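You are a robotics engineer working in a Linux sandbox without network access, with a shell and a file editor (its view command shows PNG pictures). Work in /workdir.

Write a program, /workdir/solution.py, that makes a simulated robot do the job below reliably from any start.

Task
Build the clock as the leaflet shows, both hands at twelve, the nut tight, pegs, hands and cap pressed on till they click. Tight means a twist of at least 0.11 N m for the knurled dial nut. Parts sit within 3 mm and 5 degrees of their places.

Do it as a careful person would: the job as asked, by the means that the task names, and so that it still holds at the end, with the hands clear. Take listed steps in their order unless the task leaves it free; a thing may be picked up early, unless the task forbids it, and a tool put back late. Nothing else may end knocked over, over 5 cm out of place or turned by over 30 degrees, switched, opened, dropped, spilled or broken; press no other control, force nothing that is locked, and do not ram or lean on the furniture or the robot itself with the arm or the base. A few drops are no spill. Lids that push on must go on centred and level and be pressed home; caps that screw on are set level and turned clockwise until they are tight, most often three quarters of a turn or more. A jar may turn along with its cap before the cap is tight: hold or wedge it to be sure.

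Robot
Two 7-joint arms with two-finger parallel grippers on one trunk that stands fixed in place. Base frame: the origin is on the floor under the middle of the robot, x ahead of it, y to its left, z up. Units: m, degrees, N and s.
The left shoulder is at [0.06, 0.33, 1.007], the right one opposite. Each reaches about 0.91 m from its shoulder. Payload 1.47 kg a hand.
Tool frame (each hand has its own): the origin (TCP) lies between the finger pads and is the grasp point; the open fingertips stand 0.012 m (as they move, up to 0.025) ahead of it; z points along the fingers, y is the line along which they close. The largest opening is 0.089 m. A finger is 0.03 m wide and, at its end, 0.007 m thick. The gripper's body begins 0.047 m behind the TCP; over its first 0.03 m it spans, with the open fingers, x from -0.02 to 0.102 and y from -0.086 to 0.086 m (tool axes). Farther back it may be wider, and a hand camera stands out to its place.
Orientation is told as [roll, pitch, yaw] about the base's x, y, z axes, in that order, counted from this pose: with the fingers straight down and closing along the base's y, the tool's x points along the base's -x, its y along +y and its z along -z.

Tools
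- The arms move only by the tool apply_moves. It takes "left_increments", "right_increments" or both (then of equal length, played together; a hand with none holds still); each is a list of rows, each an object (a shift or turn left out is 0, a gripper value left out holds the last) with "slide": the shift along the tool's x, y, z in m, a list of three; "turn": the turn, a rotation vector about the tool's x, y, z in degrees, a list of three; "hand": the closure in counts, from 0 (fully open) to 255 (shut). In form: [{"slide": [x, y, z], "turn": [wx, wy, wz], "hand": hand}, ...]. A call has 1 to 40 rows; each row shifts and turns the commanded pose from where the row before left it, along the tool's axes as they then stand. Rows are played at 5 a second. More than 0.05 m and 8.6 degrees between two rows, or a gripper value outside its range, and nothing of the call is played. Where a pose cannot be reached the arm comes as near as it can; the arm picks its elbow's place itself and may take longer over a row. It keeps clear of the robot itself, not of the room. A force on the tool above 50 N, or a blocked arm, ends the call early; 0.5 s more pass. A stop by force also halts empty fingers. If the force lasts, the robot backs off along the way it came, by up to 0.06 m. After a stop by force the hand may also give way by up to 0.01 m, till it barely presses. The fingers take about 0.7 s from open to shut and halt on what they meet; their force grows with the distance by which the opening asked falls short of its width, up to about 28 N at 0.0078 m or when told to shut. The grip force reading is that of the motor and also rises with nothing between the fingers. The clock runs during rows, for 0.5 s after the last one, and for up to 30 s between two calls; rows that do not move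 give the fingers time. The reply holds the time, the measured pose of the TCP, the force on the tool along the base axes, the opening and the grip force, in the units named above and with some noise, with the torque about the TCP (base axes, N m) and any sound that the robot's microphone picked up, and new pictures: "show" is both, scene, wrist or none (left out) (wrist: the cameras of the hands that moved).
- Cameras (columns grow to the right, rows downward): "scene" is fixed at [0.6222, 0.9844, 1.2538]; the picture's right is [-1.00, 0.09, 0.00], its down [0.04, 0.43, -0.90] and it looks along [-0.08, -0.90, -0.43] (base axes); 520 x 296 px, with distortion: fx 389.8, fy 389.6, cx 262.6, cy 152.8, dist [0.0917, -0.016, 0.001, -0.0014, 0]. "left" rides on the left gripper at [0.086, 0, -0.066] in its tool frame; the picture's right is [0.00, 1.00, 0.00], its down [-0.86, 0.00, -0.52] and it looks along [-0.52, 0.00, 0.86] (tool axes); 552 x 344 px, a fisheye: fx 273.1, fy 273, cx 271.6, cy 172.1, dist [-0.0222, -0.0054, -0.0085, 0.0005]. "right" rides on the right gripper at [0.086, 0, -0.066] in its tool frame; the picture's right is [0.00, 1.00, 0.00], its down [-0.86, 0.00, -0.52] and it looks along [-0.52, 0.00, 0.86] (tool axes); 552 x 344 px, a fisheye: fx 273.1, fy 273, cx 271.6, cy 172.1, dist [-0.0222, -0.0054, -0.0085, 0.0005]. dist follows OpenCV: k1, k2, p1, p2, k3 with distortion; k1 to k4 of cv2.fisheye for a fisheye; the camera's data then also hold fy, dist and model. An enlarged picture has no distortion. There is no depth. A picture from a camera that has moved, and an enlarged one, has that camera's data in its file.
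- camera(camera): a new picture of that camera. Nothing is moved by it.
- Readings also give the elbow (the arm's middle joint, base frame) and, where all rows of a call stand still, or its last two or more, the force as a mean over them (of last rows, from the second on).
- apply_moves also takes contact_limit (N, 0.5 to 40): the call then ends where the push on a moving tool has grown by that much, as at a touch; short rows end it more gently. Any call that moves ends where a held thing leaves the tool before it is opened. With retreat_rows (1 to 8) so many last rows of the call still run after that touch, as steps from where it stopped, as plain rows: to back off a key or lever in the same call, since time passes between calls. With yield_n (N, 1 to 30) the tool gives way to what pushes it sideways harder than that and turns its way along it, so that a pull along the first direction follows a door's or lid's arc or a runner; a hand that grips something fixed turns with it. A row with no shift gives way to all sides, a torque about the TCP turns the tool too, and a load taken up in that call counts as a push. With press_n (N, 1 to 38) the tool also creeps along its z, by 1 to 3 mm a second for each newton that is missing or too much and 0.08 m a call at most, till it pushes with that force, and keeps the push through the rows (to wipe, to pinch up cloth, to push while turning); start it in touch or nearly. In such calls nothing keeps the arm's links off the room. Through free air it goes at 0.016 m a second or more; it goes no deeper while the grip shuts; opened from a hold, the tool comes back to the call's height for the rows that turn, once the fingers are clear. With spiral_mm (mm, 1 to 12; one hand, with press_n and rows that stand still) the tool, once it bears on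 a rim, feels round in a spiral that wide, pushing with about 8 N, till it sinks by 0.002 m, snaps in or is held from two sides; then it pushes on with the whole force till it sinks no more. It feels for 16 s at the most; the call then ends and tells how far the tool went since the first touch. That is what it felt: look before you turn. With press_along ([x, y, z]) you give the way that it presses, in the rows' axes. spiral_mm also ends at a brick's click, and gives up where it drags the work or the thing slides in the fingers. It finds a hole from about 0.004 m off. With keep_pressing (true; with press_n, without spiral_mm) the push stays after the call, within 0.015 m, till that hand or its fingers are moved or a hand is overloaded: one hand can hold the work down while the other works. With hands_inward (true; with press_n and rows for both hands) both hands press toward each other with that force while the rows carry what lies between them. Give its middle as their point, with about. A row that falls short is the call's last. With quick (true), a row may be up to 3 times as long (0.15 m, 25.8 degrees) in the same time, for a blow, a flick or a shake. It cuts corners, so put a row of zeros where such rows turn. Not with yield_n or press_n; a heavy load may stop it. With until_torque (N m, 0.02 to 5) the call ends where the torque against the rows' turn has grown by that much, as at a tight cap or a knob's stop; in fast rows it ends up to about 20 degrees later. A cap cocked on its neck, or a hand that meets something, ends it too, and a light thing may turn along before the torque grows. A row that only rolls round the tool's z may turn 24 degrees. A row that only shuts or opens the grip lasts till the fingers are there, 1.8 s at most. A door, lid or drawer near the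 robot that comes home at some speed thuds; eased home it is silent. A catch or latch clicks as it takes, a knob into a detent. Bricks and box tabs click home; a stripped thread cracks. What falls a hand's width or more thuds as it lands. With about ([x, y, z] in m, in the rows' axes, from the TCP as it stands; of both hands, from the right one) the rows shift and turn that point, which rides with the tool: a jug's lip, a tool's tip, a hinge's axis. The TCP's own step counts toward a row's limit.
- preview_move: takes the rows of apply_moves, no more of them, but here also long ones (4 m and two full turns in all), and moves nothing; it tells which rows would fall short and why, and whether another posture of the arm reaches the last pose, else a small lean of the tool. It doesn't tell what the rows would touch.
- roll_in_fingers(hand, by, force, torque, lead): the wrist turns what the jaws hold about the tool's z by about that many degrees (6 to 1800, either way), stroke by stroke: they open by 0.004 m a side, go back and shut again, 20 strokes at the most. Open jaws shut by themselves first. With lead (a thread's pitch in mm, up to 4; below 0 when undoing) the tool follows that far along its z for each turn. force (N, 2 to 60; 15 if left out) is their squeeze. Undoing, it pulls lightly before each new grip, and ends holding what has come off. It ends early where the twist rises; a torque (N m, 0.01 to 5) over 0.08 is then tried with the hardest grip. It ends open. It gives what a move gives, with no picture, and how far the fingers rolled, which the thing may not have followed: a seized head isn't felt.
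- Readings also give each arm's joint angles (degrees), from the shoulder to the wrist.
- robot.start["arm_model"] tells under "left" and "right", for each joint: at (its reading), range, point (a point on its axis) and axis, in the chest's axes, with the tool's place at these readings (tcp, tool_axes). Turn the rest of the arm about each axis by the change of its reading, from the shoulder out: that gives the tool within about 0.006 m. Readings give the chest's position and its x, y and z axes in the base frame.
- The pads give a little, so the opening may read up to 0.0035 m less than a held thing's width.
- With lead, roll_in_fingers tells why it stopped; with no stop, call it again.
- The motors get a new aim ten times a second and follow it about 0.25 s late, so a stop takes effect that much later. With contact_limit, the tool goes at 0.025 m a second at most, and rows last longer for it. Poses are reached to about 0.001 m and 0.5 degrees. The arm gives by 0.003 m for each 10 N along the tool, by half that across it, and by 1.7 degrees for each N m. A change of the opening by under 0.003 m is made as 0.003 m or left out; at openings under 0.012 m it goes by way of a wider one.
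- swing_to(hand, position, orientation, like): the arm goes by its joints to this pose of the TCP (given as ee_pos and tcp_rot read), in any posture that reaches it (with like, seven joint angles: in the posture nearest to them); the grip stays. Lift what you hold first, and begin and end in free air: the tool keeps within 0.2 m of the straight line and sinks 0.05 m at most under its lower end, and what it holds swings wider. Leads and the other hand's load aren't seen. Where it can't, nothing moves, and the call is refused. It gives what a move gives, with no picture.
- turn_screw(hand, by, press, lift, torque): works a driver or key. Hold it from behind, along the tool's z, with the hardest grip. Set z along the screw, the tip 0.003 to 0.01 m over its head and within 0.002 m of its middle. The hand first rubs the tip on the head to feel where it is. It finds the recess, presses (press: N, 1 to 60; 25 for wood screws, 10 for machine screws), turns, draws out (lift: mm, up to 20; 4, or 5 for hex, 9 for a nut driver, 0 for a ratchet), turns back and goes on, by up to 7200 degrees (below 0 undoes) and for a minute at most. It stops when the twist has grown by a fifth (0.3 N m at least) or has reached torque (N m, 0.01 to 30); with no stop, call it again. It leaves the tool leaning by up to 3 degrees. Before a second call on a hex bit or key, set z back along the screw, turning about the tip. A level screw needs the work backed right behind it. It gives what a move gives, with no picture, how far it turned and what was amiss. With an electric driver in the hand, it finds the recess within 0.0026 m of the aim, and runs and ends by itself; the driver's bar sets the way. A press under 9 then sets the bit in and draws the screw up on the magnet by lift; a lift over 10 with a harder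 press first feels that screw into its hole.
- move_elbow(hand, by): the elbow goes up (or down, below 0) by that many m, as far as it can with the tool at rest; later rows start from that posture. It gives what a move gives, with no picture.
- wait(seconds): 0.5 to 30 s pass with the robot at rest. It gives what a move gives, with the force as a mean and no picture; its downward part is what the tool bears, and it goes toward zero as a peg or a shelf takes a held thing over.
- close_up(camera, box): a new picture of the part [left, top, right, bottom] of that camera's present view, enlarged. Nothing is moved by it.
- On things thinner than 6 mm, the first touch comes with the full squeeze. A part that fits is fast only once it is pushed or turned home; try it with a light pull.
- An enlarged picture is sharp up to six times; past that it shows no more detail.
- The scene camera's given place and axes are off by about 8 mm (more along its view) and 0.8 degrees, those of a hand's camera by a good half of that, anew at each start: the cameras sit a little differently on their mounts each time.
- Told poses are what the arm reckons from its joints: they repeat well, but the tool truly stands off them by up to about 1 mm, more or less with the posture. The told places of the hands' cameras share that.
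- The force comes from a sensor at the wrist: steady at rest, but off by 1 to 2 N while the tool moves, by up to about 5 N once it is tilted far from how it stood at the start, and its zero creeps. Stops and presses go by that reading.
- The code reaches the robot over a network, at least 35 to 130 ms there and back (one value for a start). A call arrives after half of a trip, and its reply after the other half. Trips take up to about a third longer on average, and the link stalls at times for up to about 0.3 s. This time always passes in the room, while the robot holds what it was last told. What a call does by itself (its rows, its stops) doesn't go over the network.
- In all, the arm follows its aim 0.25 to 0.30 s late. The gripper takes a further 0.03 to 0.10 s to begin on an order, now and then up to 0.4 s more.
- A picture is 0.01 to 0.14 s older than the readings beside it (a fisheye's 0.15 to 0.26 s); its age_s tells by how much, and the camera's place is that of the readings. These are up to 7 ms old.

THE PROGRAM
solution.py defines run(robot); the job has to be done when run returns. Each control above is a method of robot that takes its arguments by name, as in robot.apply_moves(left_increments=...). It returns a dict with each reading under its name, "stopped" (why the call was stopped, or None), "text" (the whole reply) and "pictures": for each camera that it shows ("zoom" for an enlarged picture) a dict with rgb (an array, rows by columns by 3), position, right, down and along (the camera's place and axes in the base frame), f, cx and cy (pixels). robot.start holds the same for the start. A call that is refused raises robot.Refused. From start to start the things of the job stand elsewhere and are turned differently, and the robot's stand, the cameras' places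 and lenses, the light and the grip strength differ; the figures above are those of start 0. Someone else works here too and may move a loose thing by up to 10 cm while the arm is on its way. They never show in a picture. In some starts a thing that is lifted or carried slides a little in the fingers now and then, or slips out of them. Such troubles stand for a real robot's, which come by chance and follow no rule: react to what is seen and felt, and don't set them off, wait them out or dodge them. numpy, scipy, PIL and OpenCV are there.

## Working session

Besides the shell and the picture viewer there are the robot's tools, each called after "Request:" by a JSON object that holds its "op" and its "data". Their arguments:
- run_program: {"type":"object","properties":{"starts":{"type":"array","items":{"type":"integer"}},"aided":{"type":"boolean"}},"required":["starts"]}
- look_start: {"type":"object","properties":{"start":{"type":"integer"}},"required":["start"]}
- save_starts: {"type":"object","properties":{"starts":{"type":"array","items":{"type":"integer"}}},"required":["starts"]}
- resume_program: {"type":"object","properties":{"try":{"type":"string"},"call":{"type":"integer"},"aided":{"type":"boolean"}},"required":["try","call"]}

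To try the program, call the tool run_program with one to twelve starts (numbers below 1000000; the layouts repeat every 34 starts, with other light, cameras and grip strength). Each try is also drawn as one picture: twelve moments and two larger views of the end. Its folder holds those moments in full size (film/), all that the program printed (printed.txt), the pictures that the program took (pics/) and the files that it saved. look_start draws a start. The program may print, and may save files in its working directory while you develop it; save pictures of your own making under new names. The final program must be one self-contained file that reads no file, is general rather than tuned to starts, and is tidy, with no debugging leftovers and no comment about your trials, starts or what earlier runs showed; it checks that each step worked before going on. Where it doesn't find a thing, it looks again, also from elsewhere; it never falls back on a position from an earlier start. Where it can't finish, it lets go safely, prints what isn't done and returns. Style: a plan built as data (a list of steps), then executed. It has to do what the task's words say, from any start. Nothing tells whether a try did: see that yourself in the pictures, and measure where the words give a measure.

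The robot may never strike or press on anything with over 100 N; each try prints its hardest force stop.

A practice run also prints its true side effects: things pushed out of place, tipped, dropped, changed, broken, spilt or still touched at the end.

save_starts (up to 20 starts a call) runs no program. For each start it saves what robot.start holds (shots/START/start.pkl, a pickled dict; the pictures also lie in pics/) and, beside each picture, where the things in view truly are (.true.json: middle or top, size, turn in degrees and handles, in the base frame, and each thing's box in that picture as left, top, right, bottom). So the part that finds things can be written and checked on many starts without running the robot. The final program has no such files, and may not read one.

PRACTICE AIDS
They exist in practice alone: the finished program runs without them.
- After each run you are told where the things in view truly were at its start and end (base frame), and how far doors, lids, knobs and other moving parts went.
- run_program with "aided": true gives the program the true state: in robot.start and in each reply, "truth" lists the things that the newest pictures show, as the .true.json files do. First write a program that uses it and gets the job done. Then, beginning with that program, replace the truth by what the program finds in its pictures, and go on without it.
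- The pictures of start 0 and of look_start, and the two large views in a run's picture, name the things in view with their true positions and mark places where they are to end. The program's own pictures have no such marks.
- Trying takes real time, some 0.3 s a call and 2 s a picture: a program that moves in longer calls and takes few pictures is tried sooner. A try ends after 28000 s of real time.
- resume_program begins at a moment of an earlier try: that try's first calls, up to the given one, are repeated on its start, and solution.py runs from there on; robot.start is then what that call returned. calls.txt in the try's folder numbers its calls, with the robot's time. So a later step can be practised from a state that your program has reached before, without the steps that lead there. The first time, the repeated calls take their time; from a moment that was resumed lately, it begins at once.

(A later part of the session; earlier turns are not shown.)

```bash
cd /workdir && wc -l src/*.py && cat src/a_core.py
```

```text
  588 src/a_core.py
  159 src/b_calib.py
  289 src/c_parts.py
  124 src/d_grips.py
  436 src/e_bench.py
  480 src/f_steps.py
 2076 total
"""Builds the toy clock of the leaflet with two arms and their hand cameras."""
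import cv2
import numpy as np
from scipy.ndimage import binary_erosion, binary_fill_holes, binary_opening, distance_transform_edt, map_coordinates
from scipy.optimize import least_squares
from scipy.spatial.transform import Rotation

MM = 0.001
UP = np.array([0.0, 0.0, 1.0])
FINGERS_DOWN = np.diag([-1.0, 1.0, -1.0])
WIDEST = 0.0888


class Trouble(Exception):
    """Something did not work out; the step may be tried again."""


# ---------------------------------------------------------------- geometry

def unit(v):
    v = np.asarray(v, float)
    return v / np.linalg.norm(v)


def spin(axis, degrees):
    return Rotation.from_rotvec(unit(axis) * np.radians(degrees)).as_matrix()


def level(heading):
    """The horizontal unit vector with this heading."""
    return np.array([np.cos(np.radians(heading)), np.sin(np.radians(heading)), 0.0])


def heading_of(v):
    return np.degrees(np.arctan2(v[1], v[0]))


def apart(a, b):
    """The distance between points, seen from above."""
    return np.linalg.norm((a - b)[..., :2], axis=-1)


def wrap(degrees, period=360.0):
    return (degrees + period / 2) % period - period / 2


def angle_between(a, b):
    return np.degrees(np.arccos(np.clip(unit(a) @ unit(b), -1, 1)))


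def lean(heading, tilt):
    """Tool axes with the camera's side toward the heading and the fingers leaning that way."""
    return spin(UP, heading + 180) @ spin([0, 1, 0], tilt) @ FINGERS_DOWN


def axes_about(z, x=(1.0, 0.0, 0.0)):
    """Axes with the given z, and x as near as can be to the given one."""
    z = unit(z)
    y = np.cross(z, x)
    y = unit(y if np.linalg.norm(y) > 1e-6 else np.cross(z, [0.0, 1.0, 0.0]))
    return np.column_stack([np.cross(y, z), y, z])


def circle(radius, height=0.0, count=36):
    a = np.arange(count) * 2 * np.pi / count
    return np.column_stack([radius * np.cos(a), radius * np.sin(a), np.full(count, height)])


def cylinder(radius, low, high):
    return np.vstack([circle(radius, low), circle(radius, high)])


def block(xs, ys, zs):
    return np.array([[x, y, z] for x in xs for y in ys for z in zs], float)


class Pose:
    """A place and three axes."""

    def __init__(self, p=(0.0, 0.0, 0.0), R=None):
        self.p = np.array(p, float)
        self.R = np.eye(3) if R is None else np.array(R, float)

    def __call__(self, points):
        return self.p + np.asarray(points, float) @ self.R.T

    def __matmul__(self, other):
        return Pose(self(other.p), self.R @ other.R)

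    def __add__(self, shift):
        return Pose(self.p + shift, self.R)

    def local(self, points):
        return (np.asarray(points, float) - self.p) @ self.R

    def inverse(self):
        return Pose(-self.p @ self.R, self.R.T)

    def nudged(self, change):
        """Shifted and turned along its own axes by six numbers (m, rad)."""
        return self @ Pose(change[:3], Rotation.from_rotvec(change[3:6]).as_matrix())

    def turned(self, axis, degrees, about):
        R = spin(axis, degrees)
        return Pose(about + R @ (self.p - about), R @ self.R)

    def turn_to(self, other):
        """The rotation vector (degrees, own axes) that leads to the other pose."""
        return Rotation.from_matrix(self.R.T @ other.R).as_rotvec(degrees=True)


def tip_reach(opening):
    """How far the fingertips stand ahead of the TCP: they swing on 55 mm links."""
    return np.sqrt(0.055 ** 2 - (opening / 2 - 0.009) ** 2) - 0.0299


def finger_boxes(opening):
    """The two fingers as boxes in the tool's frame: lowest and highest corner of each."""
    boxes = MM * np.array([[[-16, 0, -11], [16, 7, 0]], [[-16, 0, -40], [16, 8, -11]],
                           [[-9, 0, -70], [9, 13, -11]]]) + [0, opening / 2, tip_reach(opening)]
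    return np.vstack([boxes, np.sort(boxes * [1, -1, 1], axis=1)])


def hand_boxes(opening):
    """The whole hand as boxes in the tool's frame: fingers, their links, body, camera and wrist."""
    links = MM * np.array([[[-17, 0, -55], [17, 21, -38]], [[-19, 0, -75], [19, 37, -52]],
                           [[-12, 0, -100], [12, 53, -61]]]) + [0, opening / 2, tip_reach(opening)]
    body = MM * np.array([[[-21, -53, -120], [28, 53, -47]], [[-58, -42, -150], [45, 42, -82]],
                          [[0, -48, -105], [112, 48, -62]], [[-46, -46, -300], [46, 46, -120]]])
    return np.vstack([finger_boxes(opening), links, np.sort(links * [1, -1, 1], axis=1), body])


def gap_to_boxes(points, boxes):
    """How far the nearest of the points is from any of the boxes; below 0 inside one."""
    beyond = np.maximum(boxes[:, 0] - points[:, None], points[:, None] - boxes[:, 1])
    gaps = np.linalg.norm(np.maximum(beyond, 0), axis=2) + np.minimum(beyond.max(axis=2), 0)
    return gaps.min(initial=1.0)


def lowest(pose, boxes):
    """The height of the lowest corner of boxes that ride with a pose."""
    return pose.p[2] + (boxes * pose.R[2]).min(axis=1).sum(axis=1).min()


# ---------------------------------------------------------------- pictures

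# Colours as (red - green, green - blue) over the brightest channel.
PALETTE = {"grey": (0.0, 0.0), "wood": (0.20, 0.24), "orange": (0.45, 0.36), "yellow": (0.20, 0.52),
           "red": (0.55, -0.02), "teal": (-0.55, -0.02), "blue": (-0.30, -0.32)}


def told_pose(picture):
    axes = np.column_stack([picture["right"], picture["down"], picture["along"]])
    return Pose(picture["position"], Rotation.from_matrix(axes).as_matrix())


class View:
    """An enlarged picture, the place of its camera, and the hands that stand in its way."""

    def __init__(self, picture, pose, grey=1.0, hands=()):
        self.rgb = (np.asarray(picture["rgb"]) / grey).astype(np.float32)
        self.f = picture["f"]
        self.c = np.array([picture["cx"], picture["cy"]], float)
        self.pose, self.hands, self.tints = pose, list(hands), {}
        smooth = cv2.GaussianBlur(self.rgb, (0, 0), 0.9)
        self.light = np.log(smooth.mean(axis=2) + 15.0)
        self.warmth = np.log(smooth[..., :2].sum(axis=2) + 30.0) - 0.6 * np.log(smooth[..., 2] + 15.0)
        self.chroma = -np.diff(smooth, axis=2) / (smooth.max(axis=2, keepdims=True) + 12.0)

    def tint(self, colour, rivals=tuple(PALETTE)):
        """For each pixel 1 at this colour, falling to 0 at any of the others."""
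        if (colour, rivals) not in self.tints:
            gaps = {name: np.subtract(PALETTE[colour], PALETTE[name]) for name in rivals if name != colour}
            shares = [(self.chroma - PALETTE[name]) @ gap / (gap @ gap) for name, gap in gaps.items()]
            self.tints[colour, rivals] = np.clip(np.min(shares, axis=0), 0.0, 1.0).astype(np.float32)
        return self.tints[colour, rivals]

    def colourful(self):
        """1 where something stands on the grey of the table and the trays."""
        return (np.linalg.norm(self.chroma, axis=2) > 0.14).astype(np.float32)

    def silhouette(self, pieces, margin):
        mask = np.zeros(self.light.shape, np.float32)
        width = max(1, int(2 * margin * self.scale_at(pieces[0].mean(axis=0))))
        for piece in pieces:
            hull = cv2.convexHull(np.round(self.pixels(piece)).astype(np.int32))
            cv2.polylines(cv2.fillConvexPoly(mask, hull, 1.0), [hull], True, 1.0, width)
        return mask

    def unhidden(self, points, margin=0.6 * MM):
        """Which of the points are in the picture and not behind a finger."""
        seen = self.shows(self.pixels(points), 4)
        for hand, opening in self.hands:
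            eye = hand.local(self.pose.p)
            ray = hand.local(points) - eye
            for box in finger_boxes(opening) + [[-margin], [margin]]:
                cuts = (box - eye) / np.where(ray == 0, 1e-9, ray)[..., None, :]
                enter, leave = cuts.min(axis=-2).max(axis=-1), cuts.max(axis=-2).min(axis=-1)
                seen &= (enter > leave) | (enter > 1) | (leave < 0)
        return seen

    def pixels(self, points, pose=None):
        d = (pose or self.pose).local(points)
        return self.c + self.f * d[..., :2] / np.maximum(d[..., 2:], 1e-3)

    def rays(self, pixels):
        d = (np.asarray(pixels, float) - self.c) / self.f
        return np.concatenate([d, np.ones_like(d[..., :1])], axis=-1) @ self.pose.R.T

    def on_plane(self, pixels, point, normal=UP):
        d = self.rays(pixels)
        return self.pose.p + d * ((point - self.pose.p) @ normal / (d @ normal))[..., None]

    def shows(self, pixels, margin=2):
        far = np.array(self.rgb.shape[1::-1]) - 1 - margin
        return np.all((pixels >= margin) & (pixels <= far), axis=-1)

    def scale_at(self, point):
        """Pixels per metre at a point."""
        return self.f / self.pose.local(point)[2]


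class Chart:
    """A view redrawn on a plane: columns run along the plane's x, rows along its y."""

    def __init__(self, view, plane, half, pitch):
        self.plane, self.pitch = plane, pitch
        self.middle = int(round(half / pitch))
        cells = np.arange(2 * self.middle + 1)
        source = view.pixels(self.points(np.stack(np.meshgrid(cells, cells), axis=-1)))
        self.valid, self.source = view.shows(source).astype(np.float32), source.astype(np.float32)
        self.rgb = self.drawn(view.rgb)

    def drawn(self, field):
        return cv2.remap(field, self.source, None, cv2.INTER_LINEAR, borderMode=cv2.BORDER_REPLICATE)

    def points(self, cells):
        flat = (np.asarray(cells, float) - self.middle) * self.pitch
        return self.plane.p + flat @ self.plane.R[:, :2].T

    def cells(self, points):
        return self.plane.local(points)[..., :2] / self.pitch + self.middle

    def blurred(self, field, size):
        return cv2.GaussianBlur(field, (0, 0), size / self.pitch)


def sample(field, pixels):
    return map_coordinates(field, [pixels[..., 1], pixels[..., 0]], order=1, mode="nearest")


def falling_edges(field, pixels, normals, reach):
    """Where the field falls most steeply along each normal: the offsets and the slopes."""
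    steps = np.arange(-reach - 1, reach + 1.01, 0.5)
    profile = sample(field, pixels[:, None] + steps[None, :, None] * normals[:, None])
    slope = profile[:, :-2] - profile[:, 2:]
    best = np.argmax(slope[:, 1:-1] * (1 - 0.3 * (steps[2:-2] / reach) ** 2), axis=1) + 1
    a, b, c = (slope[np.arange(len(best)), best + k] for k in (-1, 0, 1))
    return steps[best + 1] + 0.5 * np.clip(0.5 * (a - c) / np.minimum(a - 2 * b + c, -1e-9), -1, 1), b


def peaks(field, above, apart):
    """Local maxima, the highest first, as (column, row)."""
    size = 2 * int(apart) + 1
    top = (field > above) & (field >= cv2.dilate(field, np.ones((size, size), np.uint8)))
    rows, columns = np.nonzero(top)
    return np.column_stack([columns, rows])[np.argsort(-field[rows, columns])].astype(float)


def outline(view, pieces, spacing):
    """Samples of the outline of some convex pieces: two corners and a share for each, and its normal."""
    hulls, ends, shares, normals, first = [], [], [], [], 0
    for piece in pieces:
        pixels = view.pixels(piece).astype(np.float32)
        order = cv2.convexHull(pixels, clockwise=False, returnPoints=False).ravel()
        sides = pixels[np.roll(order, -1)] - pixels[order]
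        lengths = np.maximum(np.linalg.norm(sides, axis=1), 1e-6)
        outward = sides @ [[0, -1], [1, 0]] / lengths[:, None]
        walk = np.arange(spacing / 2, lengths.sum(), spacing)
        side = np.searchsorted(np.cumsum(lengths), walk).clip(0, len(order) - 1)
        shares.append(1 - (np.cumsum(lengths)[side] - walk) / lengths[side])
        ends.append(first + np.column_stack([order[side], np.roll(order, -1)[side]]))
        normals.append(outward[side])
        hulls.append((outward, np.sum(outward * pixels[order], axis=1)))
        first += len(piece)
    owner = np.repeat(np.arange(len(pieces)), [len(share) for share in shares])
    ends, shares, normals = np.vstack(ends), np.concatenate(shares), np.vstack(normals)
    points = between(pieces, ends, shares)
    free, outside = view.unhidden(points), view.pixels(points) + 2.0 * normals
    for index, (outward, offsets) in enumerate(hulls):
        free &= (owner == index) | ((outside @ outward.T - offsets).max(axis=1) > 1.0)
    return ends[free], shares[free], normals[free]


def between(pieces, ends, shares):
    corners = np.vstack(pieces)
    return corners[ends[:, 0]] * (1 - shares[:, None]) + corners[ends[:, 1]] * shares[:, None]


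def fit_outline(sights, guess, spread, reaches=(3.0, 1.5, 0.8, 0.5), steep=0.08):
    """Fits a shape's numbers so that its outline lies where the pictures' fields fall off.

    Each sight is a view, a field in it and a function from the numbers to convex pieces; edges are
    sought within the reaches (mm). Returns the numbers and the share of the outline that lies on an edge.
    """
    count = len(guess)
    guess, spread = np.r_[guess, np.zeros(len(sights))], np.r_[spread, np.full(len(sights), 0.1 * MM)]
    x = guess.copy()

    def misses(numbers):
        """How far the edges lie from the outline, which blur may swell a little in each sight."""
        return np.concatenate([np.zeros(0)] + [
            (np.sum((view.pixels(between(shape(numbers), ends, shares)) - pixels) * normals, axis=1)
             + numbers[count + index] * scale) / max(0.12 * MM * scale, 0.5)
            for index, view, shape, scale, ends, shares, normals, pixels in marks])

    for reach in reaches:
        marks, total = [], 0
        for index, (view, field, shape) in enumerate(sights):
            pieces = shape(x)
            scale = view.scale_at(pieces[0].mean(axis=0))
            size = np.ptp(view.pixels(np.vstack(pieces)), axis=0).max()
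            ends, shares, normals = outline(view, pieces, max(size / 40, 2.0))
            total += len(ends)
            if len(ends):
                pixels = view.pixels(between(pieces, ends, shares)) + x[count + index] * scale * normals
                offsets, slopes = falling_edges(field, pixels, normals, max(np.ceil(reach * MM * scale), 2))
                found = slopes > np.clip(0.3 * np.percentile(slopes, 80), 0.3 * steep, steep)
                marks.append((index, view, shape, scale, ends[found], shares[found], normals[found],
                              (pixels + offsets[:, None] * normals)[found]))
        for _ in range(3):
            miss = misses(x)
            slopes = np.column_stack([(misses(x + 1e-3 * step) - miss) / 1e-3 for step in np.diag(spread)])
            weights = 0.1 / (1 + (miss / max(1.5, 2.0 * reach)) ** 2)
            x = x - spread * np.linalg.solve(slopes.T @ (weights[:, None] * slopes) + np.eye(len(x)),
                                             slopes.T @ (weights * miss) + (x - guess) / spread)
    return x[:count], np.sum(np.abs(misses(x)) < 2.5) / max(total, 12)


# ---------------------------------------------------------------- the arms

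class Linkage:
    """The joints of one arm, to choose a posture with the elbow up."""

    def __init__(self, start, side):
        model, chest = start["arm_model"][side], np.array(start["chest position"])
        self.zero, self.limits = np.radians(model["at"]), np.radians(model["range"])
        self.points = np.array(model["point"]) + chest
        self.axes = np.array([unit(axis) for axis in model["axis"]])
        self.tool = Pose(model["tcp"] + chest, np.array(model["tool_axes"]).T)
        self.sense = np.array([-1, 1, -1, 1, -1, 1, -1]) if side == "left" else np.ones(7)

    def forward(self, joints):
        moved, points, axes = Pose(), [], []
        for point, axis, angle in zip(self.points, self.axes, joints - self.zero):
            points.append(moved(point))
            axes.append(moved.R @ axis)
            R = moved.R @ cv2.Rodrigues(axis * angle)[0]
            moved = Pose(points[-1] - R @ point, R)
        return moved @ self.tool, np.array(points), np.array(axes)

    def solve(self, goal, joints):
        for count in range(50):
            tool, points, axes = self.forward(joints)
            miss = np.r_[goal.p - tool.p, 0.3 * cv2.Rodrigues(goal.R @ tool.R.T)[0].ravel()]
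            jacobian = np.vstack([np.cross(axes, tool.p - points).T, 0.3 * axes.T])
            inverse = jacobian.T @ np.linalg.inv(jacobian @ jacobian.T + 1e-4 * np.eye(6))
            step = inverse @ miss
            if count < 35:
                step -= 0.5 * joints[2] * (np.eye(7) - inverse @ jacobian)[:, 2]
            step *= min(1.0, 0.3 / max(np.abs(step).max(), 1e-9))
            joints = np.clip(joints + step, self.limits[:, 0] + 0.03, self.limits[:, 1] - 0.03)
            if np.abs(step).max() < 1e-3:
                break
        return joints, np.linalg.norm(miss)

    def posture(self, goal):
        bearing = heading_of(goal.p - self.points[0])
        wrist = np.radians(wrap(bearing - heading_of(np.cross(UP, goal.R[:, 1]))))
        options = []
        for roll, bend in ((0, 1.0), (1.3, 0.8), (-1.3, 0.8), (0, -0.3)):
            seed = np.array([np.radians(bearing), 0.5, 0, 1.4, roll, bend,
                             np.clip(wrist - roll, -2.9, 2.9)])
            joints, miss = self.solve(goal, seed * self.sense)
            options.append((1000 * miss + 0.3 * abs(joints[4]) + abs(joints[2]), joints))
        return np.degrees(min(options, key=lambda option: option[0])[1])


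class Arm:
    """One arm with its gripper and its camera."""

    def __init__(self, robot, side):
        self.robot, self.side = robot, side
        self.linkage = Linkage(robot.start, side)
        self.shoulder = self.linkage.points[0]
        self.grip, self.clicked = None, False
        self.read(robot.start)
        self.lens = {key: robot.start["pictures"][side][key] for key in ("f", "cx", "cy", "dist")}
        self.frame_size = np.array(robot.start["pictures"][side]["rgb"].shape[1::-1])
        self.told_mounts = [self.pose.inverse() @ told_pose(robot.start["pictures"][side])]
        self.mount_error, self.grey = np.zeros(6), np.ones(3)

    def read(self, reply):
        if self.side + "_ee_pos" in reply:
            get = lambda name: np.array(reply[f"{self.side}_{name}"], float)
            turn = Rotation.from_euler("xyz", get("tcp_rot"), degrees=True).as_matrix()
            self.pose = Pose(get("ee_pos"), turn @ FINGERS_DOWN)
            self.force, self.moment = get("force"), get("moment")
            self.opening, self.squeeze = float(get("opening")), float(get("grasp_force"))
            self.joints = get("joint angles")
        self.clicked |= "snap" in reply["text"] or "click" in reply["text"]
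        return reply

    # -- reach

    def stretch(self, pose):
        """The distance from the shoulder to the wrist; the straight arm measures 0.649 m."""
        z = pose.R[:, 2]
        d = pose.p - 0.247 * z - self.shoulder
        return np.hypot(d @ z, np.linalg.norm(d - (d @ z) * z) - 0.076)

    def reaches(self, pose):
        return 0.25 < self.stretch(pose) < 0.632

    def can_take(self, pose):
        """Whether the joints allow the pose, which is slower to tell than the reach."""
        tool = self.linkage.forward(np.radians(self.linkage.posture(pose)))[0]
        return np.linalg.norm(tool.p - pose.p) < MM and np.linalg.norm(tool.turn_to(pose)) < 0.5

    def bearing(self, point):
        return heading_of(point - self.shoulder)

    # -- motion

    def swing(self, goal, floor):
        """Goes by the joints, elbow up, to a pose over the goal, with the hand above the floor all the way."""
        boxes = hand_boxes(self.opening)
        for spare in np.arange(0.01, 0.2, 0.02):
            if lowest(self.pose, boxes) < floor + spare - 0.005:
                self.shift((floor + spare - lowest(self.pose, boxes)) * UP, step=0.025, rest=0)
            end = goal + max(0.0, floor + spare - lowest(goal, boxes)) * UP
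            joints = self.linkage.posture(end)
            if all(lowest(self.linkage.forward(np.radians(angles))[0], boxes) > floor - 0.005
                   for angles in np.linspace(self.joints, joints, 12)):
                break
        stride = 160
        for _ in range(10):
            strides = np.ceil(np.abs(joints - self.joints).max() / stride)
            try:
                if strides <= 1:
                    return self.swing_to(end, joints)
                nearer = self.joints + (joints - self.joints) / strides
                self.swing_to(self.linkage.forward(np.radians(nearer))[0], nearer)
                stride = 160
            except self.robot.Refused:                 # a sharply bent wrist has to unfold a little first
                stride = 25
        raise Trouble(f"the {self.side} arm finds no way")

    def swing_to(self, pose, joints):
        turn = Rotation.from_matrix(pose.R @ FINGERS_DOWN).as_euler("xyz", degrees=True)
        return self.checked(self.robot.swing_to(hand=self.side, position=pose.p.tolist(),
                                                orientation=turn.tolist(), like=joints.tolist()))

    def rows(self, poses, step, sweep):
        rows, last = [], self.pose
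        for pose in poses:
            shift, turn = pose.p - last.p, last.turn_to(pose)
            count = int(max(1, np.ceil(np.linalg.norm(shift) / step),
                            np.ceil(np.linalg.norm(turn) / sweep)))
            axes = last.R
            for _ in range(count):
                rows.append({"slide": (shift @ axes / count).tolist(), "turn": (turn / count).tolist()})
                axes = axes @ Rotation.from_rotvec(turn / count, degrees=True).as_matrix()
            last = pose
        return rows

    def checked(self, reply, may_stop=False):
        self.read(reply)
        if "out of reach" in reply["text"]:
            raise Trouble(f"the {self.side} arm falls short")
        if reply["stopped"] and not (may_stop and "asked" in reply["stopped"]):
            raise Trouble(reply["stopped"])
        return reply

    def play(self, rows, **options):
        for first in range(0, len(rows), 40):
            reply = self.robot.apply_moves(**{self.side + "_increments": rows[first:first + 40]}, **options)
            if self.checked(reply, may_stop=bool(options))["stopped"]:
                break
        return reply

    def move(self, *poses, step=0.04, sweep=8.0, opening=None, rest=1, **options):
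        """Goes through the poses in straight lines and returns the reply."""
        rows = self.rows(poses, step, sweep) + [{"slide": [0, 0, 0]} for _ in range(rest)]
        if opening is not None:
            rows[0]["hand"] = self.counts(opening)
        return self.play(rows, **options)

    def shift(self, by, **options):
        return self.move(self.pose + by, **options)

    def settle(self, pose, within=0.25 * MM, tries=7):
        """Repeats a small move until the measured pose is the wanted one; height matters less."""
        for count in range(tries):
            miss = (pose.p - self.pose.p) * [1, 1, 0.5]
            if (np.linalg.norm(miss) < within * (1 + 0.1 * count)
                    and np.linalg.norm(self.pose.turn_to(pose)) < 0.45):
                break
            share = 0.6 if np.linalg.norm(miss) < MM else 1.0
            turn = np.radians(self.pose.turn_to(pose))
            self.move(self.pose.nudged(share * np.r_[self.pose.local(pose.p), turn]), step=0.005)

    def lower(self, goal, limit=2.5, step=1.5 * MM):
        """Goes down to the goal or to a touch; returns how far above the goal it ended."""
        self.move(goal, step=step, contact_limit=limit)
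        return self.pose.p[2] - goal.p[2]

    def rise(self, height):
        self.move(self.pose + min(height, 0.015) * UP, self.pose + height * UP, step=0.01)

    def give(self, load):
        """How far the aim must lie beyond the tool for it to push straight down with this load (N)."""
        return -load * MM * (UP + 0.44 * level(self.bearing(self.pose.p)))

    def press(self, most, travel, point):
        """Pushes down in steps until a click, keeping a point of the tool from wandering; returns its way down."""
        start, spot, idle, pushed = self.pose.p, self.pose(point), self.force, np.zeros(3)
        for _ in range(24):
            load, moved = self.force - idle, self.pose(point) - spot
            trace(round(load[2]), round(-1000 * moved[2], 1))
            if self.clicked or load[2] > most or -moved[2] > travel or np.linalg.norm(moved[:2]) > 3 * MM:
                break
            step = self.give(3.0) + (0.3 * load * MM - 0.6 * moved) * [1, 1, 0]
            self.shift(step, step=1.5 * MM)
            pushed += step
        log('press', traced(), mm3(moved), self.clicked)
        self.shift(self.pose.p - start - pushed, step=6 * MM)
        return -moved[2]

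    @staticmethod
    def counts(opening):
        return int(np.clip(round(255 * (1 - opening / WIDEST)), 0, 255))

    def holds(self):
        """Whether the fingers still squeeze something of the gripped part's width."""
        width = self.grip.width
        return self.squeeze > 0.45 and max(0.5 * width, width - 6 * MM) < self.opening < width + 3 * MM

    def jaws(self, opening):
        return self.play([{"hand": self.counts(opening)}, {"slide": [0, 0, 0]}])

    # -- sight

    @property
    def told_mount(self):
        return Pose(np.mean([mount.p for mount in self.told_mounts], axis=0),
                    Rotation.from_matrix([mount.R for mount in self.told_mounts]).mean().as_matrix())

    @property
    def mount(self):
        """The camera's place on the tool."""
        return self.told_mount.nudged(self.mount_error)

    def picture(self, point, radius):
        """An enlarged picture of a ball about a point that is given in the tool's frame."""
        d = self.mount.local(point)
        off_axis = np.arctan2(np.hypot(d[0], d[1]), d[2])
        bent = off_axis * (1 + np.polyval(np.r_[self.lens["dist"][::-1], 0], off_axis ** 2))
        middle = [self.lens["cx"], self.lens["cy"]] + self.lens["f"] * bent * unit(d[:2] + 1e-9)
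        half = np.clip(self.lens["f"] * np.arctan2(radius, np.linalg.norm(d)), 40, 171)
        middle = np.clip(middle, half, self.frame_size - half)
        reply = self.robot.close_up(camera=self.side, box=np.r_[middle - half, middle + half].tolist())
        return reply["pictures"]["zoom"]

    def view(self, point, radius):
        picture = self.picture(self.pose.local(point), radius)
        return View(picture, told_pose(picture).nudged(self.mount_error), self.grey,
                    [(self.pose, self.opening)])

    def hand_view(self, point, radius):
        """Like view, with the point and the result in the tool's frame."""
        return View(self.picture(point, radius), self.mount, self.grey, [(Pose(), self.opening)])

    def aim(self, point, distance, heading, tilt=25.0, above=10.0, aside=0.0):
        """A pose that shows the point from this distance, so many degrees off the camera's axis."""
        R, mount = lean(heading, tilt), self.mount
        sight = mount.R @ spin([1, 0, 0], above) @ spin([0, 1, 0], aside) @ UP
        return Pose(point - R @ (mount.p + distance * sight), R)
```

```bash
cd /workdir && cat src/b_calib.py
```

```text
# ---------------------------------------------------------------- holes

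def brightness(rgb):
    return np.log(rgb.mean(axis=-1) + 15.0)


def dark_holes(chart, radius):
    """The middles of round dark spots of about this radius on an even, lighter ground."""
    light = chart.blurred(brightness(chart.rgb), 0.25 * MM)
    depth = chart.blurred(light, 2.0 * radius) - chart.blurred(light, 0.5 * radius)
    spokes = circle(1.0, count=24)[:, :2]
    size, found = radius / chart.pitch, []
    for middle in peaks(depth * chart.valid, 0.15, size)[:150]:
        around = middle + 1.6 * size * spokes
        ground = sample(light, around)
        if sample(chart.valid, around).min() < 0.5 or np.percentile(ground, 15) - sample(light, middle[None]) < 0.3:
            continue
        plain, width = -np.exp(light), size
        for _ in range(2):
            offsets, _ = falling_edges(plain, middle + width * spokes, spokes, 0.5 * size)
            terms, kept = np.column_stack([spokes, np.ones(len(spokes))]), np.ones(len(spokes), bool)
            for _ in range(3):
                change = np.linalg.lstsq(terms[kept], offsets[kept], rcond=None)[0]
                misfit = np.abs(offsets - terms @ change)
                kept = misfit <= np.percentile(misfit, 75)
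            middle, width = middle + change[:2], width + change[2]
        if 0.7 < width / size < 1.35 and np.median(misfit) < 0.08 * size:
            found.append(middle)
    return chart.points(np.reshape(found, (-1, 2)))


def ring_places(ring):
    """The twelve places of a ring given as x, y, z, radius and heading of the first place."""
    return ring[:3] + ring[3] * np.array([level(ring[4] - 30 * hour) for hour in range(12)])


def rings_among(holes, least=9):
    """Level rings of twelve places, of about the clock's size, on which enough of the holes lie."""
    flat, rings = holes[:, 0] + 1j * holes[:, 1], []
    hours = np.exp(2j * np.pi * np.arange(12) / 12)
    for a in flat:
        for b in flat[(abs(flat - a) > 0.024) & (abs(flat - a) < 0.042)]:
            spoke = (b - a) / (hours[1] - 1)
            middle = a - spoke
            if any(abs(middle - complex(*ring[:2])) < 0.02 for ring in rings):
                continue
            for slack in (0.006, 0.003):
                gaps = abs((middle + spoke * hours)[:, None] - flat)
                seen = gaps.min(axis=1) < slack
                if seen.sum() < least:
                    break
                terms = np.column_stack([np.ones(seen.sum()), hours[seen]])
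                middle, spoke = np.linalg.lstsq(terms, flat[gaps.argmin(axis=1)[seen]], rcond=None)[0]
            else:
                rings.append(np.array([middle.real, middle.imag, holes[0, 2], abs(spoke),
                                       np.degrees(np.angle(spoke))]))
    return rings


def match(places, holes, slack):
    """Pairs of places and holes that lie near each other: their two lists of indices."""
    if not len(holes):
        return np.zeros(0, int), np.zeros(0, int)
    gaps = np.linalg.norm(places[:, None] - holes, axis=2)
    near = np.nonzero(gaps.min(axis=1) < slack)[0]
    return near, gaps.argmin(axis=1)[near]


# ---------------------------------------------------------------- calibration

# Straight stretches of a finger's outline: tool x, distance from the pad, distance from the tip.
FINGER_EDGES = MM * np.array([[[-14.62, -0.05, -28.0], [-14.62, -0.05, -8.0]],
                              [[-9.0, -0.06, -1.44], [9.0, -0.06, -1.44]],
                              [[15.55, 3.0, -2.24], [15.55, 6.2, -2.24]],
                              [[15.86, 6.89, -11.0], [15.86, 6.89, -6.0]]])


def on_finger(points, opening, sign):
    return (points + [0.0, opening / 2, tip_reach(opening)]) * [1, sign, 1]


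def finger_marks(view, opening, reach):
    """Pixels on the fingers' straight edges: (finger, edge, pixels) for each edge that is seen."""
    dark = -cv2.GaussianBlur(view.rgb.mean(axis=2), (0, 0), 0.8)
    marks = []
    for sign in (-1, 1):
        inside = view.pixels(on_finger(MM * np.array([0.0, 4.0, -12.0]), opening, sign))
        for edge in FINGER_EDGES:
            pixels = view.pixels(on_finger(np.linspace(*edge, 8), opening, sign))
            if not view.shows(pixels, 12).all():
                continue
            normal = unit((pixels[-1] - pixels[0]) @ [[0, 1], [-1, 0]])
            normal *= np.sign(normal @ (pixels.mean(axis=0) - inside))
            offsets, slopes = falling_edges(dark, pixels, np.tile(normal, (8, 1)), reach)
            pixels = pixels + offsets[:, None] * normal
            good = (slopes > 10) & (sample(dark, pixels - 4 * normal) > -70)
            marks.append((sign, edge, pixels[good]))
    return marks


def solve_mount(arm, ring, sightings, finger_views):
    """Fits the camera's error on its mount, and the ring, to the holes and the fingers seen."""
    told_mount = arm.told_mount

    def misfits(x, marks):
        error, places = x[5:11], ring_places(x[:5])
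        parts = [(view.pixels(places[hours], told.nudged(error)) - pixels).ravel() / 2
                 for view, told, hours, pixels in sightings]
        parts.append(error / np.repeat([6 * MM, 0.008], 3))
        for (view, opening), change, seen in zip(finger_views, x[11:], marks):
            parts.append([change / (0.03 * MM if opening > WIDEST - MM else 0.3 * MM)])
            for sign, edge, pixels in seen:
                a, b = view.pixels(on_finger(edge, opening + change, sign), told_mount.nudged(error))
                parts.append((pixels - a) @ unit((b - a) @ [[0, 1], [-1, 0]]))
        return np.concatenate(parts)

    x, marks = np.r_[ring, arm.mount_error, np.zeros(len(finger_views))], [[] for _ in finger_views]
    steps = np.r_[[MM] * 4, 1.0, [MM] * (len(x) - 5)]
    for reach in (2.5 * MM, 1.0 * MM, 0.4 * MM, None):
        x = least_squares(misfits, x, x_scale=steps, loss="soft_l1", args=(marks,)).x
        if reach:
            for view, _ in finger_views:
                view.pose = told_mount.nudged(x[5:11])
            marks = [finger_marks(view, opening + change, reach * view.f / 0.11)
                     for (view, opening), change in zip(finger_views, x[11:])]
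    count = sum(len(pixels) for seen in marks for _, _, pixels in seen)
    left = np.abs(misfits(x, marks))
    holes = sum(pixels.size for _, _, _, pixels in sightings)
    if count < 80 or np.percentile(left[:holes], 95) > 1.5 or np.median(left[holes:]) > 0.6:
        raise Trouble("the camera's place on the hand is unsure")
    return x[:5], x[5:11]


def calibrate(arm, ring):
    """Finds how the camera sits on the hand, and returns the case's ring of holes."""
    bearing, sightings, finger_views = arm.bearing(ring[:3]), [], []
    for shift, distance, swing, tilt in ((0.0, 0.30, 0, 25), (0.05, 0.26, 0, 25), (-0.05, 0.26, 0, 25),
                                         (0.0, 0.26, 30, 35), (0.0, 0.26, -30, 35), (0.0, 0.20, 0, 25)):
        arm.move(arm.aim(ring[:3] + shift * level(bearing + 90), distance, bearing + swing, tilt), rest=3)
        picture = arm.picture(arm.pose.local(ring[:3]), 0.085)
        told = told_pose(picture)
        arm.told_mounts.append(arm.pose.inverse() @ told)
        view = View(picture, told.nudged(arm.mount_error))
        holes = dark_holes(Chart(view, Pose(ring[:3]), 0.11, 0.3 * MM), 0.042 * ring[3])
        for seen in rings_among(holes, 7)[:1]:
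            seen[4] = ring[4] + wrap(seen[4] - ring[4], 30)
            hours, found = match(ring_places(seen), holes, 2 * MM)
            sightings.append((view, told, hours, view.pixels(holes[found])))
    for opening, sides, radius in ((0.014, [0], 0.025), (0.044, [0], 0.04), (WIDEST, [-1, 1], 0.03)):
        arm.jaws(opening)
        for side in sides:
            middle = [0.0, side * opening / 2, tip_reach(opening) - 0.008]
            finger_views.append((arm.hand_view(middle, radius), arm.opening))
    if len(sightings) < 4:
        raise Trouble("the case's holes are not seen well enough")
    ring, arm.mount_error = solve_mount(arm, ring, sightings, finger_views)
    return ring
```

```bash
cd /workdir && cat src/c_parts.py
```

```text
# ---------------------------------------------------------------- the parts

# The kit's measures are in its own millimetres; their true size is taken from the case.
CASE_TOP, DIAL_TOP, TRAY_FLOOR, POCKET_FLOOR, MOVEMENT_TOP, SHAFT_TIP = 23.6, 27.4, 5.8, 5.8, 21.8, 58.5
DIAL_RADIUS, RING_RADIUS = 88.75, 60.0


def turned_part(*rings):
    """A convex piece with these (radius, height) rings."""
    return np.vstack([circle(*ring) for ring in rings])


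def blade(half, root, shoulder, tip, thick):
    return np.array([[x, side * y, z] for x, y in ((root, half), (shoulder, half), (tip, 0.2))
                     for side in (-1, 1) for z in (0, thick)])


def is_upright(pose):
    return pose.R[2, 2] > 0.9


def blobs(chart, field, size, least, spacing):
    smooth = chart.blurred(chart.drawn(field), size) * chart.valid
    return chart.points(peaks(smooth, least, spacing / chart.pitch))


def round_spots(chart, field, inside, outside, least):
    """Places where the field is higher on a circle than on a wider one, nearly all the way round."""
    smooth = chart.blurred(chart.drawn(field), 0.3 * (outside - inside))
    moved = lambda by: cv2.warpAffine(smooth, np.c_[np.eye(2), -by / chart.pitch], smooth.shape[::-1],
                                      borderMode=cv2.BORDER_REPLICATE)
    steps = np.sort([moved(inside * way) - moved(outside * way) for way in circle(1, count=12)[:, :2]], axis=0)
    return chart.points(peaks(steps[3:8].mean(axis=0) * chart.valid, least, inside / chart.pitch)[:24])


def best_heading(view, origins, probes, mm):
    """The level pose, of all headings about these origins, at which the probes read highest.

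    A probe is a field, points of the part, and their weight. The origin is the middle of the first probe.
    """
    poses = [Pose(origin - R @ probes[0][1].mean(axis=0) * mm, R)
             for origin in origins for R in (spin(UP, heading) for heading in range(0, 360, 4))]
    score = sum(weight * sample(field, view.pixels(np.array([pose(mm * points) for pose in poses]))).mean(axis=1)
                for field, points, weight in probes)
    return poses[int(np.argmax(score))], score.max()


class Part:
    """A kind of part: its shape, which stands on z = 0, and how to tell it in a picture."""

    name, colour, pieces = "", "", []
    rests = (TRAY_FLOOR, 0.0)      # heights at which it may lie
    spared = np.zeros((0, 3))      # points of it that the fingers keep off
    side, keyed, soft = "right", False, False

    def __init__(self, mm):
        self.mm = mm

    def field(self, view):
        return view.tint(self.colour)

    def layers(self, view, pose):
        """Pairs of a field and the pieces whose outline shows in it."""
        return [(self.field(view), self.pieces)]

    @property
    def extent(self):
        """The radius of a ball about its origin that holds it, with some room."""
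        return np.linalg.norm(np.vstack(self.pieces), axis=1).max() * self.mm + 0.01

    def must_tip(self, pose):
        return not is_upright(pose)

    def solid(self, pose, pieces=None):
        return [pose(piece * self.mm) for piece in pieces or self.pieces]

    def chart(self, view, middle, height, half):
        pitch = max(0.35 * MM, 1 / view.scale_at(middle))
        return Chart(view, Pose(middle + height * self.mm * UP), half, pitch)

    def likeness(self, views, pose):
        """By how much the fields fall across the outline, summed along it."""
        total = 0.0
        for view in views:
            step = 1.5 * MM * view.scale_at(pose.p)
            for field, pieces in self.layers(view, pose):
                solid = self.solid(pose, pieces)
                ends, shares, normals = outline(view, solid, step)
                pixels = view.pixels(between(solid, ends, shares))
                total += np.sum(sample(field, pixels - step * normals) - sample(field, pixels + step * normals))
        return total / len(views)

    def fit(self, views, pose, spread, **options):
        """The pose that fits the pictures, and how well; spread is along the pose's own axes (mm, degrees)."""
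        def shape(pieces):
            return lambda x: self.solid(pose.nudged(x), pieces)

        spread = np.maximum(spread, 1e-3) * np.repeat([MM, np.pi / 180], 3)
        sights = [(view, field, shape(pieces)) for view in views for field, pieces in self.layers(view, pose)]
        x, quality = fit_outline(sights, np.zeros(6), spread, **options)
        return pose.nudged(x), quality

    def fit_at_rest(self, views, pose):
        """Like fit, for a part that lies somewhere; its height is free only if there are several views."""
        upright, several = np.abs(pose.R[2]) > 0.7, len(views) > 1
        return self.fit(views, pose, np.r_[np.where(upright, 3.0 * several, 3.0),
                                           np.where(upright, 8.0, 1.5 * several)])

    def sightings(self, views, middle, half, rests, tries, may_rest=lambda pose, rest: True):
        """The poses at which the part may lie about a point of the table, each with its quality, the best first."""
        guesses = [guess for rest in rests for guess in self.guesses(views[-1], middle + rest * self.mm * UP, half)
                   if may_rest(guess, rest)]
        groups = []
        for guess in sorted(guesses, key=lambda guess: -self.likeness(views, guess)):
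            group = next((group for group in groups if apart(group[0].p, guess.p) < 0.011), None)
            groups.append([guess]) if group is None else group.append(guess)
        merit = lambda fit: fit[1] * self.likeness(views, fit[0])
        return sorted((max((self.fit_at_rest(views, guess) for guess in group[:tries]), key=merit)
                       for group in groups[:12]), key=merit, reverse=True)


class Movement(Part):
    name, colour, width, height, side, keyed = "movement", "red", 51.0, 16.0, "left", True
    body = block((-28.5, 28.5), (-25.5, 25.5), (0, 16))
    label = block((18.4, 29.2), (-10.4, 10.4), (15.9, 16))
    tab = block((28, 39.7), (-9.4, 9.4), (0, 5.7))
    shaft = [cylinder(3.6, 16, 30), cylinder(2.7, 30, 39), turned_part((1.6, 39), (1.6, 52), (1.1, 52.5))]
    pieces = [body, label, tab, *shaft]

    def layers(self, view, pose):
        return [(self.field(view), [self.label, self.tab]), (view.light, self.shaft)]

    def guesses(self, view, floor, half):
        red, brass = self.field(view), view.tint("wood", ("grey",))
        chart, found = self.chart(view, floor, 16, half + 0.025), []
        probes = [(red, block((20, 24, 28), (-8, 0, 8), (16,)), 1), (red, block((32, 38), (-7, 7), (5,)), 0.5),
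                  (red, block((20, 26), (-14, 14), (16,)), -0.5), (red, block((14,), (-8, 0, 8), (16,)), -0.5),
                  (brass, circle(2.8, 22, 6), 0.7), (brass, circle(15, 16, 8), -1)]
        for spot in blobs(chart, red, 5 * MM, 0.3, 0.02)[:4]:
            origins = spot + MM * block(range(-9, 10, 3), range(-9, 10, 3), (0,))
            pose, score = best_heading(view, origins, probes, self.mm)
            found += [pose] * int(score > 1.0)
        return found


class Sleeve(Part):
    """The movement's white sleeve, seen against the dial's sun or against brass."""

    pieces = [cylinder(2.7, 37, 45), cylinder(1.6, 45, SHAFT_TIP)]

    def field(self, view):
        return view.tint("grey", ("yellow",))


class Dial(Part):
    name, side, thickness = "dial", "left", 3.8
    rests, pieces = (38.6,), [cylinder(DIAL_RADIUS, 0, thickness)]
    holes = ring_places(np.array([0, 0, thickness, RING_RADIUS, 0]))

    def fit_holes(self, view, pose, spread=(20, 20, 20, 5, 5, 10)):
        """Its pose from its twelve holes, starting from a guess."""
        holes, spread, x = self.holes * self.mm, np.array(spread) * np.repeat([MM, np.pi / 180], 3), np.zeros(6)
        for slack in (0.014, 0.003):
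            face = pose.nudged(x) @ Pose(self.thickness * self.mm * UP)
            seen = dark_holes(Chart(view, face, 0.1, 0.3 * MM), 2.9 * self.mm)
            hours, found = match(pose.nudged(x)(holes), seen, slack)
            if len(hours) < 6:
                raise Trouble("the dial is not where it should be")
            misses = lambda x: (view.pixels(pose.nudged(x)(holes[hours])) - view.pixels(seen[found])).ravel()
            x = least_squares(lambda x: np.r_[misses(x), x / spread], x, x_scale=spread, loss="soft_l1").x
        return pose.nudged(x)

    def guesses(self, view, floor, half):
        holes = dark_holes(Chart(view, Pose(floor + self.thickness * self.mm * UP), half, 0.5 * MM), 2.9 * self.mm)
        found = []
        for ring in rings_among(holes, 8):
            headings = ring[4] + np.arange(0, 360, 30)
            notches = ring[:3] + ring[3] / RING_RADIUS * np.array([np.outer((84, 86), level(h)) for h in headings])
            if view.unhidden(notches).mean() > 0.7:
                light = np.where(view.unhidden(notches), sample(view.light, view.pixels(notches)), 9).mean(axis=1)
                middle = view.pose.p + (ring[:3] - view.pose.p) * RING_RADIUS * self.mm / ring[3]
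                found.append(Pose(middle - self.thickness * self.mm * UP, spin(UP, headings[np.argmin(light)])))
        return found


class RoundPart(Part):
    radius, height, contrast = 0.0, 0.0, 0.25

    @property
    def pieces(self):
        return [cylinder(self.radius, 0, self.height)]

    @property
    def width(self):
        return 2 * self.radius

    def guesses(self, view, floor, half):
        chart = self.chart(view, floor, self.height / 2, half)
        spots = round_spots(chart, self.field(view), (self.radius - 2) * self.mm,
                            (self.radius + 2.5) * self.mm, self.contrast)
        return [Pose(spot - self.height / 2 * self.mm * UP) for spot in spots]

    def centred(self, view, spot, floor, height, axis):
        """The pose with its z along the axis whose middle is so high, on the line of sight to the spot."""
        middle = view.on_plane(view.pixels(spot), floor + height * self.mm * UP)
        return Pose(middle - self.height / 2 * self.mm * axis, axes_about(axis, UP))

    def on_its_side(self, view, spot, floor):
        return [self.centred(view, spot, floor, self.radius, level(heading)) for heading in range(0, 360, 15)]


class RubberWasher(RoundPart):
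    name, radius, height, rests, contrast = "rubber washer", 12.0, 1.8, (14.5, TRAY_FLOOR, 0.0), 0.12
    side, soft = "left", True

    def field(self, view):
        return -view.light


class BrassWasher(RoundPart):
    name, radius, height, rests, side = "brass washer", 9.9, 1.6, (14.5, TRAY_FLOOR, 0.0), "left"

    def field(self, view):
        return view.warmth


class Nut(RoundPart):
    name, radius, height = "nut", 9.6, 7.9

    def field(self, view):
        return view.warmth


class Cap(RoundPart):
    name, colour, radius, height = "cap", "yellow", 6.0, 9.0


class Peg(RoundPart):
    """Its origin is under the head, and its z runs from the stem to the head."""

    radius, height, stem, socket = 6.0, 9.5, 12.0, 14.0
    pieces = [turned_part((6, 0), (6, 8.6), (5.1, 9.5)), turned_part((1.3, -12), (2.35, -10.9), (2.35, 0))]

    def __init__(self, mm, colour):
        self.mm, self.colour, self.name = mm, colour, colour + " peg"

    def must_tip(self, pose):
        return abs(pose.R[2, 2]) > 0.7

    def layers(self, view, pose):
        return [(self.field(view), self.pieces[:1] if is_upright(pose) else self.pieces)]

    def guesses(self, view, floor, half):
        found = []
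        for spot in blobs(self.chart(view, floor, self.radius, half), self.field(view), 3 * MM, 0.3, 0.008)[:10]:
            found += self.on_its_side(view, spot, floor) + [
                self.centred(view, spot, floor, self.socket + self.height / 2, UP),
                self.centred(view, spot, floor, self.height / 2, -UP)]
        return found


class Hand(RoundPart):
    """Its origin is under the hub, and its x runs along the blade."""

    blade, keyed, spared = None, True, block(range(12, 31, 3), (0,), (2,))

    @property
    def pieces(self):
        return [cylinder(self.radius, 0, self.height), self.blade]

    def guesses(self, view, floor, half):
        field, found = self.field(view), []
        along = np.linspace(12, self.blade[:, 0].max() - 8, 6)
        probes = [(field, circle(self.radius - 2, self.height / 2, 8), 1), (field, block(along, (0,), (1,)), 1),
                  (field, block(along[2:], (-8, 8), (1,)), -1), (field, circle(self.radius + 4, 3, 8)[1:], -1)]
        for spot in blobs(self.chart(view, floor, self.height / 2, half), field, 4 * MM, 0.25, 0.012)[:6]:
            pose, score = best_heading(view, spot + MM * block((-3, 0, 3), (-3, 0, 3), (0,)), probes, self.mm)
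            found += [pose] * int(score > 0.7)
        return found


class HourHand(Hand):
    name, colour, radius, height, blade = "hour hand", "red", 7.9, 7.0, blade(3.8, 5, 25, 33.3, 2.4)


class MinuteHand(Hand):
    name, colour, radius, height, blade = "minute hand", "blue", 6.75, 6.3, blade(2.9, 5, 43, 51, 1.5)
```

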